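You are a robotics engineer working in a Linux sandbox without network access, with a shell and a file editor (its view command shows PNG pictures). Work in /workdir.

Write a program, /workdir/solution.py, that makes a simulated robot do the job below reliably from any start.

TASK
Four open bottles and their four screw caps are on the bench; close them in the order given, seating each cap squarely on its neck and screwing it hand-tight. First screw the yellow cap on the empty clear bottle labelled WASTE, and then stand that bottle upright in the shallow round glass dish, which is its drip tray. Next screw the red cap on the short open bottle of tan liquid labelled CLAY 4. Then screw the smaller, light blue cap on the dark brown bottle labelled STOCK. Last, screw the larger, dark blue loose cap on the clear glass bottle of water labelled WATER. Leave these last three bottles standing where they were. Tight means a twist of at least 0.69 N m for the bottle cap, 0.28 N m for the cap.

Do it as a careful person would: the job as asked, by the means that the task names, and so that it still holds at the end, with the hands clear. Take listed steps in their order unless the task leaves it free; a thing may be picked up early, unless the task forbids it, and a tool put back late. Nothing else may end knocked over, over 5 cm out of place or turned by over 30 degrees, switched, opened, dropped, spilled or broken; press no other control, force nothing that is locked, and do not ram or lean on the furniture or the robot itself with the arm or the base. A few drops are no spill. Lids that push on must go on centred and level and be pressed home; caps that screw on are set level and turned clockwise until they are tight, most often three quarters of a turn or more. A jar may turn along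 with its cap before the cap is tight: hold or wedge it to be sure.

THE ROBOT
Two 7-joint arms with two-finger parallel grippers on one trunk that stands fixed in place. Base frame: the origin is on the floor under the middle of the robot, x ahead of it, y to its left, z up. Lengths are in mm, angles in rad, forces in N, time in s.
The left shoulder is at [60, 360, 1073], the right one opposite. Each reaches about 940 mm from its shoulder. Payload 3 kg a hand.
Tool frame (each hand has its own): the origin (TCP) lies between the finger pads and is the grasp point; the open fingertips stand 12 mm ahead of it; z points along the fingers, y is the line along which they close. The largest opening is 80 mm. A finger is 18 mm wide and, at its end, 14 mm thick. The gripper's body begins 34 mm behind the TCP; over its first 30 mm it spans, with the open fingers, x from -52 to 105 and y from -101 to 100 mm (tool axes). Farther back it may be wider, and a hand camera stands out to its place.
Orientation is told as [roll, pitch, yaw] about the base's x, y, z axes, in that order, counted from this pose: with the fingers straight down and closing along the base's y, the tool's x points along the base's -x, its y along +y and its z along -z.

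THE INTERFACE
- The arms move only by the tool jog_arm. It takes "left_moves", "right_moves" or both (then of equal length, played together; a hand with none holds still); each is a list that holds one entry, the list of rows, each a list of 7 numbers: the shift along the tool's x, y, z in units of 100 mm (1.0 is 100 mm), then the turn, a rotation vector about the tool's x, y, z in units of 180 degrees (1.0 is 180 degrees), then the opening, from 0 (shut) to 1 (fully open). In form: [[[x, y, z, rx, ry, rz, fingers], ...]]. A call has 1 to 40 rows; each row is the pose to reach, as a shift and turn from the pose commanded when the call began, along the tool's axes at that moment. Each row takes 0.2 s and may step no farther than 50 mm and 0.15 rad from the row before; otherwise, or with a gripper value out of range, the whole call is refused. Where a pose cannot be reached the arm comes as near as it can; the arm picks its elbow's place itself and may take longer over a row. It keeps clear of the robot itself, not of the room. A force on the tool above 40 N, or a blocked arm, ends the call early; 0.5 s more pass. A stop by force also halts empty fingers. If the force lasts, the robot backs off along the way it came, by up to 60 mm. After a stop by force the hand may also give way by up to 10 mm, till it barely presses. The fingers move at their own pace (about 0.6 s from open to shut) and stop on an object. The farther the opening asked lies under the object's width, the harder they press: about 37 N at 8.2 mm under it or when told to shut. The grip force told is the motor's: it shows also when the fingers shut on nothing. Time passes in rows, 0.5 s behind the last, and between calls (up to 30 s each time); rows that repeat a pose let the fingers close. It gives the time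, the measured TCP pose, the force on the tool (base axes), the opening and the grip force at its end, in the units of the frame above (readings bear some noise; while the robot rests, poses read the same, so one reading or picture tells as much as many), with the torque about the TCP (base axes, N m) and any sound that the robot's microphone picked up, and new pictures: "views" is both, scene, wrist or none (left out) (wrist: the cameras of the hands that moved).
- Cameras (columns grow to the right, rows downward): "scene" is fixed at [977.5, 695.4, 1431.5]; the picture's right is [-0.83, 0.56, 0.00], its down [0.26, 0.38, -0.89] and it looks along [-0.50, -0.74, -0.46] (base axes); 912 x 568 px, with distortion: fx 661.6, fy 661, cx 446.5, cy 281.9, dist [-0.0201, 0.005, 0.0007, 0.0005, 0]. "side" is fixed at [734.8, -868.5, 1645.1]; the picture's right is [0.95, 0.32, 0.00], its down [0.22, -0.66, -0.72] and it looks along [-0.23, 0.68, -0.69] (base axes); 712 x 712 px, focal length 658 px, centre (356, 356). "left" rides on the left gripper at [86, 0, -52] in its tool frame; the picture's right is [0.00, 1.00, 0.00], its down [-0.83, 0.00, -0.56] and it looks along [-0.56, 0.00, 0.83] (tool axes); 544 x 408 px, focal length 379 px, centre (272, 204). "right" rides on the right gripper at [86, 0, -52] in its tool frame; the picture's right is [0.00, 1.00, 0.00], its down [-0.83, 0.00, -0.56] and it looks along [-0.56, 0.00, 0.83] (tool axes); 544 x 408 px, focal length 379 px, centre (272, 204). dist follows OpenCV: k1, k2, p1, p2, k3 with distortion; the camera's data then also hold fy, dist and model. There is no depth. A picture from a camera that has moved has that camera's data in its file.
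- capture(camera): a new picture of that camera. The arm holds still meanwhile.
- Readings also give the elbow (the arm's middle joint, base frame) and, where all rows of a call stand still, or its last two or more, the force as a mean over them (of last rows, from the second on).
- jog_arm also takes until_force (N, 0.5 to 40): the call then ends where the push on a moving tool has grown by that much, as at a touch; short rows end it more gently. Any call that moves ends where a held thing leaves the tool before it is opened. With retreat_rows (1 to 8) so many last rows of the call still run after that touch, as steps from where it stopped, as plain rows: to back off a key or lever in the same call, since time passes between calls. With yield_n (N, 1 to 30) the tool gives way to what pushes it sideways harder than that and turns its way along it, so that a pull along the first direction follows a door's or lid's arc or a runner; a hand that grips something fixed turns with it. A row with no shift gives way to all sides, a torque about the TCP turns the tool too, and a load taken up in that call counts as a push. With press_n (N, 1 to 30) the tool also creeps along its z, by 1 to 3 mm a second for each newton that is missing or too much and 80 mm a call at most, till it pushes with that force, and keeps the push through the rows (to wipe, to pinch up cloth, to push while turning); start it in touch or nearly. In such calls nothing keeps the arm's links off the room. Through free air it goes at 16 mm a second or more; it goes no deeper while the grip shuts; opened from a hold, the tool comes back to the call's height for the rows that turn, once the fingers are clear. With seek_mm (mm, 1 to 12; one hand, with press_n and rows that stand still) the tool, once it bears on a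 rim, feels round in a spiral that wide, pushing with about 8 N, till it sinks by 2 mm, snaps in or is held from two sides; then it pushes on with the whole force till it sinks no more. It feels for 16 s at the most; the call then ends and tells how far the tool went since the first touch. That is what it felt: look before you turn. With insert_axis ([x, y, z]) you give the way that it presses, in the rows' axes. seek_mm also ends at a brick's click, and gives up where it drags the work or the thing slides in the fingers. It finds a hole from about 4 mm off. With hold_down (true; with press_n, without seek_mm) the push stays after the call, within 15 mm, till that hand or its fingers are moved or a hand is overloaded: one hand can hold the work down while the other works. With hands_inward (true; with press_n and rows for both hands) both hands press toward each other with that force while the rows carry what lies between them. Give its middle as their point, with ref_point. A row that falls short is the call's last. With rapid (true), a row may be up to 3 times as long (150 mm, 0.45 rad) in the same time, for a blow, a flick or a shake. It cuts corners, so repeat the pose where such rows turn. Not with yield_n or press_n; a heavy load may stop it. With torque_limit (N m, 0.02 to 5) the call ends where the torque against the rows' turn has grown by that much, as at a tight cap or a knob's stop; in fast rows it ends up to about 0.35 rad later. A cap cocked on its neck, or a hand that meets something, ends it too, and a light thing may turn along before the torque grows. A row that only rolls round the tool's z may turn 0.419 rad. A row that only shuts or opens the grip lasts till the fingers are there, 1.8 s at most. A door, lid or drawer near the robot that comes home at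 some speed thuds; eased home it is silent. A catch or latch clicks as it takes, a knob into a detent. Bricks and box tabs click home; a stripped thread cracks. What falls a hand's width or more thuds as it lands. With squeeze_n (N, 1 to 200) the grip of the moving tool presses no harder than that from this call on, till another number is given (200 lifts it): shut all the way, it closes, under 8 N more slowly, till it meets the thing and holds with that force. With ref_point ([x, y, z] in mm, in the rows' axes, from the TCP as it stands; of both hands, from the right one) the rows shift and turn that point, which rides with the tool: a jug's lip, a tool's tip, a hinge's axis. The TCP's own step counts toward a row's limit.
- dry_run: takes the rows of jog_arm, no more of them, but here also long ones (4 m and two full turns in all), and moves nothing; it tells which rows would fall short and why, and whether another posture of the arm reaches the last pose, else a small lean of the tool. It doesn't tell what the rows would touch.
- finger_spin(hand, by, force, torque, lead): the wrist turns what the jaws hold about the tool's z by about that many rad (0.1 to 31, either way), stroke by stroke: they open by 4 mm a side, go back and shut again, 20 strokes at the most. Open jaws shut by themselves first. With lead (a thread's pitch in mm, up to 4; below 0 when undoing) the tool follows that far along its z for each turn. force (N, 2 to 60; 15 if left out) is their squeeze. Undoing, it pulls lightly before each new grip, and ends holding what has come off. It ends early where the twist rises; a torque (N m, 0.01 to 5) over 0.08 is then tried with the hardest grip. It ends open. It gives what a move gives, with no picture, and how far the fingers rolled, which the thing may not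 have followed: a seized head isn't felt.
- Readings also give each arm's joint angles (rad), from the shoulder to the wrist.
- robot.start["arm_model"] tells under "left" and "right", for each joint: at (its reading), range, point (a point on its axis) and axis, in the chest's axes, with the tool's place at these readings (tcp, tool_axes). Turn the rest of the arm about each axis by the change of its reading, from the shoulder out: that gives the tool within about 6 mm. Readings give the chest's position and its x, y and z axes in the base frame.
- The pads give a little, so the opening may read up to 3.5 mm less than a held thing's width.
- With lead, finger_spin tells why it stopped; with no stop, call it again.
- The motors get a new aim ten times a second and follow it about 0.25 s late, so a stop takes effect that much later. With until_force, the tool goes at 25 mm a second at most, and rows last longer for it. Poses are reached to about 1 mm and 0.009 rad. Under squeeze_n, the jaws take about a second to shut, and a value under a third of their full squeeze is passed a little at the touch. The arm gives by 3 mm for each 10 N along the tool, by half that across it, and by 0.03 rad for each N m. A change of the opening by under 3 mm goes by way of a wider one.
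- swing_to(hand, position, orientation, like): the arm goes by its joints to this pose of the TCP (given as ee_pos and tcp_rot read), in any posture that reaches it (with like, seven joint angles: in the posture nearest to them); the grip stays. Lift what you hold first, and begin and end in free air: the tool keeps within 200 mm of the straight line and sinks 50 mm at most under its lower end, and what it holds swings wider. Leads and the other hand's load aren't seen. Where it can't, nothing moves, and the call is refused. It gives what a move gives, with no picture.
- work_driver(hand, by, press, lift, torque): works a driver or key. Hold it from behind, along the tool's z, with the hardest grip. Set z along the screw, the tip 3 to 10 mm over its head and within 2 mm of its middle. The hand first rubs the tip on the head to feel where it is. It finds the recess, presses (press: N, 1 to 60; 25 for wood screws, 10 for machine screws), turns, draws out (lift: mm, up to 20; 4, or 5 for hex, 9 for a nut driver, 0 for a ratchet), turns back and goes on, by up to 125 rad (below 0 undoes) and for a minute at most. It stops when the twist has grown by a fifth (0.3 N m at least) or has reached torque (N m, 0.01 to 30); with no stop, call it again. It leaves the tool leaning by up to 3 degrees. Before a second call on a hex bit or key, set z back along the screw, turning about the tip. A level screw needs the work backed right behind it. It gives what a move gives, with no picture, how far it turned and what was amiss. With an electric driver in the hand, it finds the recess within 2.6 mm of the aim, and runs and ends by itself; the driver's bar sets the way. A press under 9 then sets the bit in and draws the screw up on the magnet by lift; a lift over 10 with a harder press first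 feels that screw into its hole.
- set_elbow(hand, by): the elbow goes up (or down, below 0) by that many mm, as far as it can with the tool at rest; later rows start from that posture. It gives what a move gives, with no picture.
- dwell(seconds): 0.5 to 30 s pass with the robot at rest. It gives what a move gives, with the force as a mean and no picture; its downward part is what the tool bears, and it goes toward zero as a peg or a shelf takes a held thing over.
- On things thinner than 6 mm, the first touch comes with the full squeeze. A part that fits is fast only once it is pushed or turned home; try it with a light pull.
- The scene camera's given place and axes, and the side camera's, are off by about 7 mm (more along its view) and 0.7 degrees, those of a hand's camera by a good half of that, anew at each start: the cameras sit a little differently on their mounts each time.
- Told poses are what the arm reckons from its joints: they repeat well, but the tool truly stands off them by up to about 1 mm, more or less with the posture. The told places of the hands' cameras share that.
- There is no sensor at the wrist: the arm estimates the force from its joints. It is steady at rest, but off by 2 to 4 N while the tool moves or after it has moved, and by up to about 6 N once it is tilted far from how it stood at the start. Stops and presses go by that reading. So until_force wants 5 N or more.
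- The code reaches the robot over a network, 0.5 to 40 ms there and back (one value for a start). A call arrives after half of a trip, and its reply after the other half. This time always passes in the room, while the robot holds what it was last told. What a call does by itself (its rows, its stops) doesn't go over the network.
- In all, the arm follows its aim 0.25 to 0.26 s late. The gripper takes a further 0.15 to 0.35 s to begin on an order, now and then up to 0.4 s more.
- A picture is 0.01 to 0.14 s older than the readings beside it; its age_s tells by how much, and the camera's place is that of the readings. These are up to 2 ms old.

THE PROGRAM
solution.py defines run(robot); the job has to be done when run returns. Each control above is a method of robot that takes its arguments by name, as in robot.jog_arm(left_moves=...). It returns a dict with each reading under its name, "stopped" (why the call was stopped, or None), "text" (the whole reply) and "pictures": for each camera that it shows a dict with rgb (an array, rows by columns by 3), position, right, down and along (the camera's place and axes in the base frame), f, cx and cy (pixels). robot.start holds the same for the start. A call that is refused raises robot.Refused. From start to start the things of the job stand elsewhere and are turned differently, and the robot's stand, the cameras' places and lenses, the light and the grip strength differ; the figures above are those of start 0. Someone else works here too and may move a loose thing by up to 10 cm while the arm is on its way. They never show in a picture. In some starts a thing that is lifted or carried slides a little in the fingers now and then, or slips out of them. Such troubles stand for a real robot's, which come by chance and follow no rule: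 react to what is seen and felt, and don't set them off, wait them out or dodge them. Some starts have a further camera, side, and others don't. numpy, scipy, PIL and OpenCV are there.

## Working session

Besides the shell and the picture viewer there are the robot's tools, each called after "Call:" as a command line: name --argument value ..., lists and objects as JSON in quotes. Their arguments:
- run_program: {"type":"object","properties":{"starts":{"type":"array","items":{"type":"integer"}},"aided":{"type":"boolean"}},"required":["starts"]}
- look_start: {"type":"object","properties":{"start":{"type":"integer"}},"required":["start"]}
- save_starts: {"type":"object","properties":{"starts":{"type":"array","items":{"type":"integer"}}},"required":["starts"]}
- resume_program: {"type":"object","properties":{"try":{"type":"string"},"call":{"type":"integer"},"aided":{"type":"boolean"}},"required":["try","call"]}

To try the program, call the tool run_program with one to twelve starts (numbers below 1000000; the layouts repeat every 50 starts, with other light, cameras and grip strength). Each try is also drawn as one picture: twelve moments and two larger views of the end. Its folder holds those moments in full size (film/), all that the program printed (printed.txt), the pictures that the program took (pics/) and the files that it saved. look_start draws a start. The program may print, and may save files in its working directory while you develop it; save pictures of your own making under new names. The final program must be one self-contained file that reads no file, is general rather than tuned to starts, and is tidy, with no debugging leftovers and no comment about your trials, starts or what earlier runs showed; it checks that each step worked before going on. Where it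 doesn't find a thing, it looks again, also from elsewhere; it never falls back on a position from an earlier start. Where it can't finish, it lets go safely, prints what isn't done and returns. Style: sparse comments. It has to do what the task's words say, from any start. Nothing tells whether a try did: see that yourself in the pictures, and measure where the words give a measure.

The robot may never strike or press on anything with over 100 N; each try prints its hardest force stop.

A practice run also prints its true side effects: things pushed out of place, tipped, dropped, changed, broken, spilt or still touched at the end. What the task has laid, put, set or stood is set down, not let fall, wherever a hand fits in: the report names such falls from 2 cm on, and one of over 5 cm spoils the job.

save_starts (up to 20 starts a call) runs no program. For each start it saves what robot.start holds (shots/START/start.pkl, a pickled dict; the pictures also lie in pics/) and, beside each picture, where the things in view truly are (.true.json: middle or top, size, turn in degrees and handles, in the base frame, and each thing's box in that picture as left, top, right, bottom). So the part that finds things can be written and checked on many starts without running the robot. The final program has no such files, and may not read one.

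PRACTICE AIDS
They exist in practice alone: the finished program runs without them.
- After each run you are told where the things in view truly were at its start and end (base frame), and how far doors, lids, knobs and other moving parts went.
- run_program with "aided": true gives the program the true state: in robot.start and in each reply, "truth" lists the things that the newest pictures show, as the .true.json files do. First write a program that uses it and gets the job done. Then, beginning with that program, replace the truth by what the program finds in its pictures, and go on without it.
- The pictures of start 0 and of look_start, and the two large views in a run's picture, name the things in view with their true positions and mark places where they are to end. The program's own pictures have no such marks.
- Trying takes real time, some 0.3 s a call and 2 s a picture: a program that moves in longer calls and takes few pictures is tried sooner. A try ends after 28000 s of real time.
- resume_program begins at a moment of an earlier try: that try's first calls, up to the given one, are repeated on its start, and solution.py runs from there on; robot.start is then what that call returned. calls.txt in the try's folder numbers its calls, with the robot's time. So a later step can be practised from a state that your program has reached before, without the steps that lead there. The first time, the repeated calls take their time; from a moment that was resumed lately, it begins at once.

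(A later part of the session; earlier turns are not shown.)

Call:
run_program --starts '[0,1]' --aided true

```text
start 0: the program ran to its end; ended at 468 s after 252 calls; force stops 0; side effects: none; picture: runs/008_start0/film.png
truly, at the start (base frame, mm): waste bottle middle [582.0, 72.0, 970.0], turned -176.0 degrees; petri dish middle [639.0, -504.0, 907.0], turned -153.0 degrees; sample bottle middle [680.0, 145.0, 957.0], turned -172.0 degrees; lab bottle middle [681.0, 27.0, 968.0], turned 8.0 degrees; water bottle middle [766.0, -96.0, 970.0], turned -94.0 degrees; bottle cap middle [630.0, 280.0, 915.0], turned -90.0 degrees; bottle cap middle [620.0, -180.0, 913.0], turned -90.0 degrees; bottle cap middle [700.0, 360.0, 913.0], turned -90.0 degrees; cap middle [620.0, -60.0, 913.0], turned -90.0 degrees; medium capillary tube middle [900.0, -230.0, 1072.0]; long capillary tube middle [873.0, -346.0, 1072.0]; green capillary tube middle [884.0, -293.0, 1037.0]
truly, at the end (base frame, mm): waste bottle middle [582.0, 72.0, 970.0], turned -176.0 degrees; petri dish middle [639.0, -504.0, 907.0], turned -153.0 degrees; sample bottle middle [680.0, 145.0, 957.0], turned -172.0 degrees; lab bottle middle [681.0, 27.0, 968.0], turned 8.0 degrees; water bottle middle [766.0, -96.0, 970.0], turned -94.0 degrees; bottle cap middle [614.0, 557.0, 913.0], turned 101.0 degrees
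truly, parts that move: centrifuge mains switch turns from -12 (shut) to 12 (open) degrees: -12 at the start, -12 to -12 on the way, -12 at the end; centrifuge lid turns from 0 (shut) to 100 (open) degrees: -0 at the start, -0 to -0 on the way, -0 at the end; centrifuge stop button slides from 0 (shut) to 3 (open) mm: -0 at the start, -0 to -0 on the way, -0 at the end; centrifuge start button slides from 0 (shut) to 3 (open) mm: -0 at the start, -0 to -0 on the way, -0 at the end
!! 48 hover the yellow cap slipped out of the fingers
!! 69 seat the yellow cap has slid in the fingers
!! 87 hover the yellow cap is no longer where it was
!! 103 hover the yellow cap is no longer where it was
!! 123 seat the yellow cap has slid in the fingers
!! 239 seat the yellow cap does not go over the neck
Stopped: the yellow cap does not go over the neck.
Not done: put the yellow cap on the WASTE bottle; tighten the yellow cap; stand the WASTE bottle in the dish; put the red cap on the CLAY 4 bottle; tighten the red cap; leave the CLAY 4 bottle where it was; put the light blue cap on the STOCK bottle; tighten the light blue cap; leave the STOCK bottle where it was; put the dark blue cap on the WATER bottle; tighten the dark blue cap; leave the WATER bottle where it was
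real 583 s, cpu 14 s, calls 252, views 42

start 1: the program ran to its end; ended at 983 s after 483 calls; force stops 0; side effects: none; picture: runs/008_start1/film.png
truly, at the start (base frame, mm): waste bottle middle [613.0, 88.0, 970.0], turned -85.0 degrees; petri dish middle [638.0, -538.0, 907.0], turned 139.0 degrees; sample bottle middle [799.0, 155.0, 957.0], turned -99.0 degrees; lab bottle middle [686.0, -30.0, 968.0], turned -89.0 degrees; water bottle middle [725.0, -191.0, 970.0], turned 92.0 degrees; bottle cap middle [630.0, 230.0, 915.0], turned -90.0 degrees; bottle cap middle [620.0, -230.0, 913.0], turned -90.0 degrees; cap middle [620.0, -110.0, 913.0], turned -90.0 degrees; bottle cap middle [700.0, 310.0, 913.0], turned -90.0 degrees; long capillary tube middle [873.0, -396.0, 1072.0]; medium capillary tube middle [900.0, -280.0, 1072.0]; green capillary tube middle [884.0, -343.0, 1037.0]; gas manifold middle [871.0, -265.0, 994.0], turned -90.0 degrees; tube cap middle [939.0, 270.0, 966.0], turned -90.0 degrees; vial head middle [911.0, -297.0, 1000.0], turned -90.0 degrees; vial head middle [897.0, -357.0, 995.0], turned -90.0 degrees
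truly, at the end (base frame, mm): waste bottle middle [638.0, -539.0, 974.0], turned -173.0 degrees; petri dish middle [638.0, -538.0, 907.0], turned 139.0 degrees; sample bottle middle [801.0, 154.0, 957.0], turned -137.0 degrees; lab bottle middle [687.0, -31.0, 968.0], turned -126.0 degrees; water bottle middle [721.0, -198.0, 970.0], turned 64.0 degrees; bottle cap middle [638.0, -539.0, 1034.0], turned 92.0 degrees
truly, parts that move: centrifuge mains switch turns from -12 (shut) to 12 (open) degrees: -12 at the start, -12 to -12 on the way, -12 at the end; centrifuge stop button slides from 0 (shut) to 3 (open) mm: -0 at the start, -0 to -0 on the way, -0 at the end; centrifuge start button slides from 0 (shut) to 3 (open) mm: -0 at the start, -0 to -0 on the way, -0 at the end; centrifuge lid turns from 0 (shut) to 100 (open) degrees: -0 at the start, -0 to -0 on the way, -0 at the end; top drawer slides from 0 (shut) to 475 (open) mm: 0 at the start, 0 to 0 on the way, 0 at the end
!! 49 seat the yellow cap has slid in the fingers
All four bottles are closed.
real 1183 s, cpu 16 s, calls 483, views 57
```

```bash
cd /workdir && grep -v "belief\|= find" runs/008_start0/log.txt | sed -n '1,12p;38,150p' | cut -c1-260; tail -1 runs/008_start0/log.txt
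```

```text
  0 t=   0.0 >> survey 
  0 t=   0.0 >> overlook [680. 420.] 0
  1 t=   3.4      jog r 14  p=[ 426.3 -585.2 1289.8] r=[  0.3   0.  -31.6] F=[ 0.8 -0.9  0.7] M=[ 0.31  0.17 -0.12] w=80.1 g=0.2  (2.6s)
  2 t=   5.1      jog l 6  p=[ 545.1  407.7 1290.4] r=[-0.1  6.6  5.7] F=[-0.7 -0.3  1.6] M=[-0.02 -0.16 -0.1 ] w=80.1 g=0.1  (1.2s)
  3 t=   6.0      jog l 2 {'views': 'wrist'} p=[ 545.9  407.  1290. ] r=[0.  6.8 5.6] F=[0.3 0.4 0.8] M=[-0.13  0.03 -0.09] w=80.1 g=0.0  (1.9s)
  3 t=   6.0         TRUE waste bottle (582.0, 72.0, 970.0) -176.0 0 [900.0, 1040.0]
  3 t=   6.0         TRUE petri dish (639.0, -504.0, 907.0) -153.0 0 [900.0, 914.0]
  3 t=   6.0         TRUE sample bottle (680.0, 145.0, 957.0) -172.0 0 [900.0, 1014.0]
  3 t=   6.0         TRUE lab bottle (681.0, 27.0, 968.0) 8.0 0 [900.0, 1036.0]
  3 t=   6.0         TRUE water bottle (766.0, -96.0, 970.0) -94.0 0 [900.0, 1040.0]
  3 t=   6.0         TRUE bottle cap (630.0, 280.0, 915.0) -90.0 0 [900.0, 931.0]
  3 t=   6.0         TRUE bottle cap (700.0, 360.0, 913.0) -90.0 0 [900.0, 926.0]
 21 t=  47.5      jog r 7  p=[ 622.3  -58.9 1179.9] r=[  0.1   0.2 177. ] F=[ 0.3 -1.   1.3] M=[ 0.27  0.15 -0.04] w=80.1 g=0.1  (2.1s)
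 22 t=  48.4      jog r 2 {'views': 'wrist'} p=[ 622.8  -58.9 1179.7] r=[  0.1   0.2 177.1] F=[ 0.4 -0.8  1.8] M=[ 0.23  0.14 -0.07] w=80.1 g=0.2  (2.0s)
 23 t=  50.4      jog r 7  p=[ 683.8   28.3 1139.8] r=[   0.1   -0.1 -133. ] F=[-0.7 -1.7  2.6] M=[ 0.12  0.07 -0.03] w=80.1 g=0.1  (2.0s)
 24 t=  51.3      jog r 2 {'views': 'wrist'} p=[ 683.9   28.2 1140.1] r=[   0.1    0.  -133.3] F=[-0.7 -1.3  2.7] M=[ 0.13  0.08 -0.03] w=80.1 g=0.1  (1.6s)
 25 t=  56.3      jog r 22  p=[ 598.  -432.  1233.8] r=[-0.1 -0.1 64.7] F=[ 1.6 -0.3  1.8] M=[ 0.17  0.33 -0.06] w=80.1 g=0.1  (4.5s)
 26 t=  59.4      jog r 13  p=[ 428.5 -580.9 1289.7] r=[  0.1  -0.2 -31.2] F=[ 3.1 -0.6 -0.9] M=[ 0.28  0.33 -0.09] w=80.1 g=0.0  (3.1s)
 27 t=  63.5      jog l 18  p=[ 701.7  362.3 1095.1] r=[  0.1  -0.2 -85.7] F=[-0.4  0.2  0.6] M=[-0.06 -0.13  0.09] w=80.1 g=0.1  (3.5s)
 28 t=  64.4      jog l 2 {'views': 'wrist'} p=[ 701.7  362.4 1095. ] r=[  0.1  -0.2 -85.6] F=[ 0.4 -0.1  0.7] M=[-0.02 -0.04  0.12] w=80.1 g=0.0  (2.0s)
 29 t=  68.3      jog l 16  p=[ 631.8  282.3 1179.8] r=[ -0.1   0.  174.3] F=[-0.7  0.1  0.5] M=[-0.07 -0.05 -0.07] w=80.1 g=0.0  (3.4s)
 30 t=  69.2      jog l 2 {'views': 'wrist'} p=[ 632.1  282.3 1179.9] r=[ -0.1   0.  174.4] F=[-0.7 -0.1  0.1] M=[-0.07 -0.07 -0.01] w=80.1 g=0.0  (1.4s)
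 31 t=  71.2      jog l 7  p=[ 682.6  146.7 1095.4] r=[  0.    0.  163.6] F=[-0.5  0.   2.1] M=[-0.03 -0.03 -0.07] w=80.1 g=0.1  (2.5s)
 32 t=  72.1      jog l 2 {'views': 'wrist'} p=[ 682.6  146.8 1095.4] r=[  0.    0.  163.6] F=[-0.1  0.3  0.9] M=[-0.02  0.04 -0.07] w=80.1 g=0.1  (1.4s)
 33 t=  74.0      jog l 7  p=[ 584.5   73.6 1179.8] r=[  -0.2    0.3 -177.8] F=[-0.5 -0.9 -0.6] M=[ 0.1  -0.03 -0.02] w=80.1 g=0.0  (1.9s)
 34 t=  75.0      jog l 2 {'views': 'wrist'} p=[ 584.5   73.6 1180.1] r=[  -0.1    0.2 -178. ] F=[-0.9 -1.1  0.2] M=[ 0.09 -0.01 -0.08] w=80.1 g=0.0  (1.3s)
 35 t=  76.9      jog l 7  p=[ 683.5   28.8 1140.9] r=[  0.    0.1 137.2] F=[-0.2 -0.4  1.4] M=[-0.1   0.06 -0.14] w=80.1 g=0.0  (2.1s)
 36 t=  77.8      jog l 2 {'views': 'wrist'} p=[ 683.7   28.8 1140.4] r=[  0.    0.1 137.2] F=[ 0.3 -0.4  1.7] M=[-0.16  0.14 -0.19] w=80.1 g=0.0  (1.4s)
 36 t=  77.8 >> put_on yellow cap@[700.4  360.63]^0.0 WASTE bottle@[582.41  72.34]^0.0
 36 t=  77.8 >> review [582.41  72.34] [700.4  360.63]
 36 t=  77.8 >> overlook [641.41 216.48] 0
 37 t=  85.7      jog l 23  p=[ 552.1  212.2 1259.3] r=[  0.2   5.3 -57. ] F=[ 0.1 -1.2  0.8] M=[-0.02 -0.08 -0.14] w=80.1 g=0.1  (6.7s)
 38 t=  87.4      jog l 6  p=[ 510.2  248.8 1289.8] r=[  0.    6.8 -13.6] F=[ 1.2 -0.7 -0.1] M=[-0.06  0.18  0.02] w=80.1 g=0.1  (2.3s)
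 39 t=  88.3      jog l 2 {'views': 'wrist'} p=[ 510.   248.6 1290.2] r=[  0.1   6.8 -13.8] F=[1.2 0.5 0.1] M=[-0.12  0.16  0.07] w=80.1 g=0.0  (1.4s)
 39 t=  88.3   = confirm yellow cap@[700.4  360.63]^0.0 view39 0.50 -> True yellow cap@[699.75 360.41]^0.0
 39 t=  88.3   = confirm dark blue cap@[ 620.61 -179.8 ]^0.0 view39 0.50 -> False dark blue cap@[ 620.61 -179.8 ]^0.0
 39 t=  88.3   = confirm WATER bottle@[766.6  -95.68]^0.0 view39 0.50 -> False WATER bottle@[766.6  -95.68]^0.0
 39 t=  88.3   = confirm red cap@[630.26 280.56]^0.0 view39 0.50 -> True red cap@[629.99 280.48]^0.0
 39 t=  88.3   = confirm light blue cap@[620.36 -59.64]^0.0 view39 0.50 -> True light blue cap@[620.02 -60.03]^0.0
 39 t=  88.3   = confirm CLAY 4 bottle@[680.74 145.66]^0.0 view39 0.50 -> True CLAY 4 bottle@[680.53 145.93]^0.0
 39 t=  88.3   = confirm STOCK bottle@[681.23  27.45]^0.0 view39 0.50 -> False STOCK bottle@[681.23  27.45]^0.0
 39 t=  88.3   = confirm WASTE bottle@[582.41  72.34]^0.0 view39 0.50 -> True WASTE bottle@[582.67  72.07]^0.0
 39 t=  88.3   = trace dark blue cap@[ 620.61 -179.8 ]^0.0 view39 150 -> False dark blue cap@[ 620.61 -179.8 ]^0.0
 39 t=  88.3   = trace WATER bottle@[766.6  -95.68]^0.0 view39 150 -> False WATER bottle@[766.6  -95.68]^0.0
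 39 t=  88.3   = trace STOCK bottle@[681.23  27.45]^0.0 view39 150 -> False STOCK bottle@[681.23  27.45]^0.0
 39 t=  88.3 >> overlook [693.61 -76.17] 0
 40 t=  91.6      jog l 12  p=[ 425.   587.3 1290.6] r=[-0.3 -0.1 32. ] F=[ 1.3 -0.3 -0.1] M=[0.06 0.07 0.  ] w=80.1 g=0.1  (2.9s)
 41 t=  96.1      jog r 20  p=[ 570.7 -131.2 1290.3] r=[-0.1  6.8 24.1] F=[ 1.3 -3.5  2.1] M=[ 0.43  0.18 -0.01] w=80.1 g=0.1  (4.8s)
 42 t=  97.0      jog r 2 {'views': 'wrist'} p=[ 570.6 -131.2 1290.4] r=[ 0.   6.8 24.1] F=[ 1.4 -2.7  2.1] M=[ 0.32  0.23 -0.06] w=80.1 g=0.1  (1.4s)
 42 t=  97.0   = confirm dark blue cap@[ 620.61 -179.8 ]^0.0 view42 0.50 -> True dark blue cap@[ 620.64 -180.31]^0.0
 42 t=  97.0   = confirm WATER bottle@[766.6  -95.68]^0.0 view42 0.50 -> True WATER bottle@[768.55 -95.84]^0.0
 42 t=  97.0   = confirm STOCK bottle@[681.23  27.45]^0.0 view42 0.50 -> True STOCK bottle@[681.35  26.93]^0.0
 42 t=  97.0   = capping yellow cap@[699.75 360.41]^0.0 -> (0.00, Stroke(left tilt 0 71..-229)) 
 42 t=  97.0 >> grasp left yellow cap@[699.75 360.41]^0.0 0.00 0.00
 42 t=  97.0 >> hover left yellow cap@[699.75 360.41]^0.0 0.00 0.00
 43 t= 101.1      jog r 17  p=[ 427.4 -582.1 1289.6] r=[  0.1  -0.2 -31. ] F=[1.1 1.  1.6] M=[-0.01  0.3   0.06] w=80.1 g=0.1  (4.2s)
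 44 t= 105.4      jog l 19  p=[ 700.4  359.7 1085.9] r=[-0.2 -0.2  0. ] F=[-0.2  0.   1. ] M=[-0.08 -0.04 -0.04] w=80.1 g=0.2  (4.7s)
 45 t= 106.3      jog l 2 {'views': 'wrist'} p=[ 700.2  360.  1085.4] r=[-0.2 -0.2  0. ] F=[-0.1 -0.5  0.7] M=[-0.04 -0.12  0.  ] w=80.1 g=0.0  (1.9s)
 45 t= 106.3   = confirm yellow cap@[699.75 360.41]^0.0 view45 -> True yellow cap@[700.59 360.63]^0.0
 46 t= 113.8      jog l 6 {'until_force': 9} p=[700.8 360.4 922.6] r=[-0.2 -0.2  0.1] F=[-0.2 -0.7  0.7] M=[-0.05  0.03 -0.05] w=72.0 g=0.2  (8.0s)
 47 t= 115.4      jog l 1 {'squeeze_n': 200.0} p=[700.8 360.4 922.2] r=[-0.2 -0.2  0. ] F=[-0.1 -0.7  0.1] M=[-0.03  0.05 -0.03] w=56.0 g=37.3  (3.0s)
 47 t= 115.4 >> seat Stroke(left tilt 0 71..-229) yellow cap@[700.59 360.4 ]^0.0 WASTE bottle@[582.67  72.07]^0.0
 47 t= 115.4 >> hover left WASTE bottle@[582.67  72.07]^0.0 1.24 0.00
 48 t= 118.1      jog l 19  p=[ 683.6  277.3 1135.8] r=[-0.1 -0.2 18.4] F=[ 1.2 -2.5  1.5] M=[0.27 0.18 0.  ] w=0.0 g=25.8 ['heard: thud', 'stopped in row 11 (left hand): the held thing left the tool; the commanded pose is now the measured one'] (4.2s)
 48 t= 118.1 !! TROUBLE hover Trouble('the yellow cap slipped out of the fingers')
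 48 t= 118.1 >> recover 
 48 t= 118.1 >> let_go left
 49 t= 119.4      jog l 1  p=[ 684.3  280.2 1135.3] r=[ 0.  -0.2 18.5] F=[-0.5  0.5  1. ] M=[-0.16  0.01 -0.03] w=71.7 g=0.2  (1.3s)
 50 t= 120.3      jog l 2  p=[ 684.3  280.1 1135.3] r=[ 0.  -0.2 18.5] F=[-0.7  0.4  1.2] M=[-0.12 -0.01 -0.04] w=71.7 g=0.1  (0.8s)
 51 t= 121.0      jog l 1  p=[ 683.6  277.5 1135. ] r=[ 0.  -0.2 18.5] F=[0.3 0.9 1.7] M=[-0.19  0.15 -0.13] w=71.7 g=0.0  (1.1s)
 52 t= 124.5      jog l 15  p=[ 428.1  582.2 1290.5] r=[-0.1 -0.3 30.8] F=[ 0.7 -0.3  0.2] M=[-0.07  0.01 -0.19] w=71.7 g=0.1  (3.2s)
 52 t= 124.5 >> let_go right
 53 t= 125.7      jog r 1  p=[ 428.2 -581.8 1289.9] r=[  0.   -0.2 -30.9] F=[ 0.1 -1.2  0.6] M=[ 0.3   0.15 -0.1 ] w=72.0 g=0.1  (1.0s)
 54 t= 126.6      jog r 2  p=[ 428.2 -581.8 1289.9] r=[  0.   -0.2 -30.9] F=[ 0.2 -1.1  0.6] M=[ 0.29  0.15 -0.09] w=72.0 g=0.1  (0.7s)
 54 t= 126.6 >> put_on yellow cap@[683.39 277.28]^0.0 WASTE bottle@[582.67  72.07]^0.0
 54 t= 126.6 >> review [582.67  72.07] [683.39 277.28]
 54 t= 126.6 >> overlook [675.61 -54.12] 0
 55 t= 131.5      jog r 22  p=[ 554.  -114.2 1289.6] r=[-0.3  7.  26.5] F=[ 1.7 -0.9  0.4] M=[ 0.34  0.19 -0.02] w=72.0 g=0.1  (4.0s)
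 56 t= 132.4      jog r 2 {'views': 'wrist'} p=[ 553.9 -114.3 1289.4] r=[-0.2  7.  26.4] F=[ 1.7 -0.5  0.2] M=[ 0.29  0.25 -0.02] w=72.0 g=0.0  (1.6s)
 56 t= 132.4   = confirm dark blue cap@[ 620.64 -180.31]^0.0 view56 0.50 -> True dark blue cap@[ 620.88 -180.38]^0.0
 56 t= 132.4   = confirm WATER bottle@[768.55 -95.84]^0.0 view56 0.50 -> True WATER bottle@[768.46 -96.16]^0.0
 56 t= 132.4   = confirm yellow cap@[683.39 277.28]^0.0 view56 0.50 -> False yellow cap@[683.39 277.28]^0.0
 56 t= 132.4   = confirm red cap@[629.99 280.48]^0.0 view56 0.50 -> True red cap@[628.76 277.73]^0.0
 56 t= 132.4   = confirm light blue cap@[620.02 -60.03]^0.0 view56 0.50 -> True light blue cap@[620.74 -60.38]^0.0
 56 t= 132.4   = confirm CLAY 4 bottle@[680.53 145.93]^0.0 view56 0.50 -> False CLAY 4 bottle@[680.53 145.93]^0.0
 56 t= 132.4   = confirm STOCK bottle@[681.35  26.93]^0.0 view56 0.50 -> True STOCK bottle@[681.59  26.75]^0.0
 56 t= 132.4   = confirm WASTE bottle@[582.67  72.07]^0.0 view56 0.50 -> True WASTE bottle@[582.69  72.01]^0.0
 56 t= 132.4   = trace yellow cap@[683.39 277.28]^0.0 view56 150 -> False yellow cap@[683.39 277.28]^0.0
 56 t= 132.4   = trace CLAY 4 bottle@[680.53 145.93]^0.0 view56 150 -> False CLAY 4 bottle@[680.53 145.93]^0.0
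 56 t= 132.4 >> overlook [681.96 211.6 ] 0
 57 t= 136.8      jog r 18  p=[ 425.2 -587.4 1289.7] r=[  0.3  -0.4 -31.9] F=[ 0.1 -2.1  1.7] M=[0.45 0.15 0.02] w=72.0 g=0.0  (3.9s)
 58 t= 139.7      jog l 12  p=[ 550.5  243.  1289.5] r=[  0.1   6.9 -13.4] F=[-0.2  0.5  0.8] M=[-0.19  0.    0.01] w=71.7 g=0.0  (2.7s)
 59 t= 140.6      jog l 2 {'views': 'wrist'} p=[ 550.5  242.9 1289.5] r=[  0.    6.9 -13.4] F=[-0.3 -0.3  1.2] M=[-0.06 -0.03  0.08] w=71.7 g=0.1  (1.7s)
 59 t= 140.6         TRUE bottle cap (628.0, 277.0, 915.0) -92.0 0 [900.0, 931.0]
 59 t= 140.6         TRUE bottle cap (657.0, 319.0, 927.0) 39.0 140 [896.0, 959.0]
 59 t= 140.6   = confirm yellow cap@[683.39 277.28]^0.0 view59 0.50 -> False yellow cap@[683.39 277.28]^0.0
 59 t= 140.6   = confirm CLAY 4 bottle@[680.53 145.93]^0.0 view59 0.50 -> True CLAY 4 bottle@[680.2  146.09]^0.0
 59 t= 140.6   = trace yellow cap@[683.39 277.28]^0.0 view59 150 -> False yellow cap@[683.39 277.28]^0.0
 59 t= 140.6 >> overlook [683.39 277.28] 0
 60 t= 141.7      jog l 2  p=[ 549.4  295.  1290.3] r=[-0.1  6.9 -7.7] F=[0.3 0.4 1. ] M=[-0.06  0.03 -0.08] w=71.7 g=0.0  (0.8s)
 61 t= 142.6      jog l 2 {'views': 'wrist'} p=[ 549.4  294.8 1290.3] r=[ 0.   6.9 -7.7] F=[-0.5  0.   0.7] M=[-0.09  0.01 -0.09] w=71.7 g=0.1  (1.1s)
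 61 t= 142.6   = confirm yellow cap@[683.39 277.28]^0.0 view61 0.50 -> False yellow cap@[683.39 277.28]^0.0
 61 t= 142.6   = trace yellow cap@[683.39 277.28]^0.0 view61 150 -> False yellow cap@[683.39 277.28]^0.0
 61 t= 142.6 >> overlook [683.39 277.28] 1
 62 t= 145.4      jog l 10  p=[ 691.6  411.9 1239.9] r=[  0.    7.1 -81.4] F=[-0.4 -0.3  0.9] M=[-0.2  -0.25  0.  ] w=71.7 g=0.1  (1.7s)
 63 t= 146.3      jog l 2 {'views': 'wrist'} p=[ 691.5  411.9 1239.7] r=[  0.    7.1 -81.4] F=[-0.5 -0.1  0.8] M=[-0.18 -0.13 -0.03] w=71.7 g=0.0  (1.1s)
 63 t= 146.3   = confirm yellow cap@[683.39 277.28]^0.0 view63 0.50 -> False yellow cap@[683.39 277.28]^0.0
 63 t= 146.3   = trace yellow cap@[683.39 277.28]^0.0 view63 600 -> True yellow cap@[660.31 313.72]^0.0
 63 t= 146.3   = capping yellow cap@[660.31 313.72]^0.0 -> (0.80, Stroke(left tilt 0 71..-229)) 
 63 t= 146.3 >> grasp left yellow cap@[660.31 313.72]^0.0 0.80 0.00
 63 t= 146.3 >> hover left yellow cap@[660.31 313.72]^0.0 0.80 0.00
 64 t= 151.0      jog l 20  p=[ 660.5  313.9 1084.4] r=[ 0.1  0.  45.8] F=[-0.5  1.2  1.1] M=[-0.14 -0.19 -0.13] w=71.7 g=0.0  (3.1s)
 65 t= 151.9      jog l 2 {'views': 'wrist'} p=[ 660.5  313.9 1084.6] r=[ 0.1  0.  45.7] F=[0.2 1.4 0.9] M=[-0.12 -0.06 -0.14] w=71.7 g=0.2  (1.6s)
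 65 t= 151.9   = confirm yellow cap@[660.31 313.72]^0.0 view65 -> True yellow cap@[658.84 320.38]^0.0
 66 t= 159.3      jog l 6 {'until_force': 9} p=[658.1 320.7 921.6] r=[ 0.1  0.  45.7] F=[ 0.6 -0.3 -0.2] M=[-0.02  0.02 -0.05] w=71.7 g=0.1  (4.6s)
 67 t= 160.9      jog l 1 {'squeeze_n': 200.0} p=[658.2 320.6 921.6] r=[ 0.1  0.  45.7] F=[ 0.6 -0.7 -0.1] M=[0.06 0.01 0.  ] w=54.6 g=36.9  (2.0s)
 67 t= 160.9 >> seat Stroke(left tilt 0 71..-229) yellow cap@[658.4 320.8]^0.0 WASTE bottle@[582.69  72.01]^0.0
 67 t= 160.9 >> hover left WASTE bottle@[582.69  72.01]^0.0 1.24 0.00
 68 t= 164.8      jog l 17  p=[ 581.8   72.2 1094.6] r=[ 0.1  0.2 70.7] F=[-0.6  1.1  0.2] M=[-0.17 -0.11  0.05] w=54.6 g=37.0  (5.5s)
 69 t= 165.8      jog l 2 {'views': 'wrist'} p=[ 581.9   72.3 1094.8] r=[ 0.1  0.1 71.2] F=[-0.3  1.5  0.1] M=[-0.29 -0.14  0.02] w=54.6 g=36.8  (1.9s)
 69 t= 165.8         TRUE bottle cap (581.0, 71.0, 1101.0) 64.0 139 [1069.0, 1132.0]
 69 t= 165.8   = confirm WASTE bottle@[582.69  72.01]^0.0 view69 -> True WASTE bottle@[581.78  72.68]^0.0
 69 t= 165.8   = confirm yellow cap@[581.98  72.53]^173.2 view69 0.08 4 -> False yellow cap@[581.98  72.53]^173.2
 69 t= 165.8 !! TROUBLE seat Trouble('the yellow cap has slid in the fingers')
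 69 t= 165.8 >> recover 
252 t= 468.0 mounts [array([-4.16,  1.61, -1.48,  3.93, -1.16, -0.59]), array([ 0.76,  2.09,  2.16, -1.13,  0.2 , -3.45])]
```

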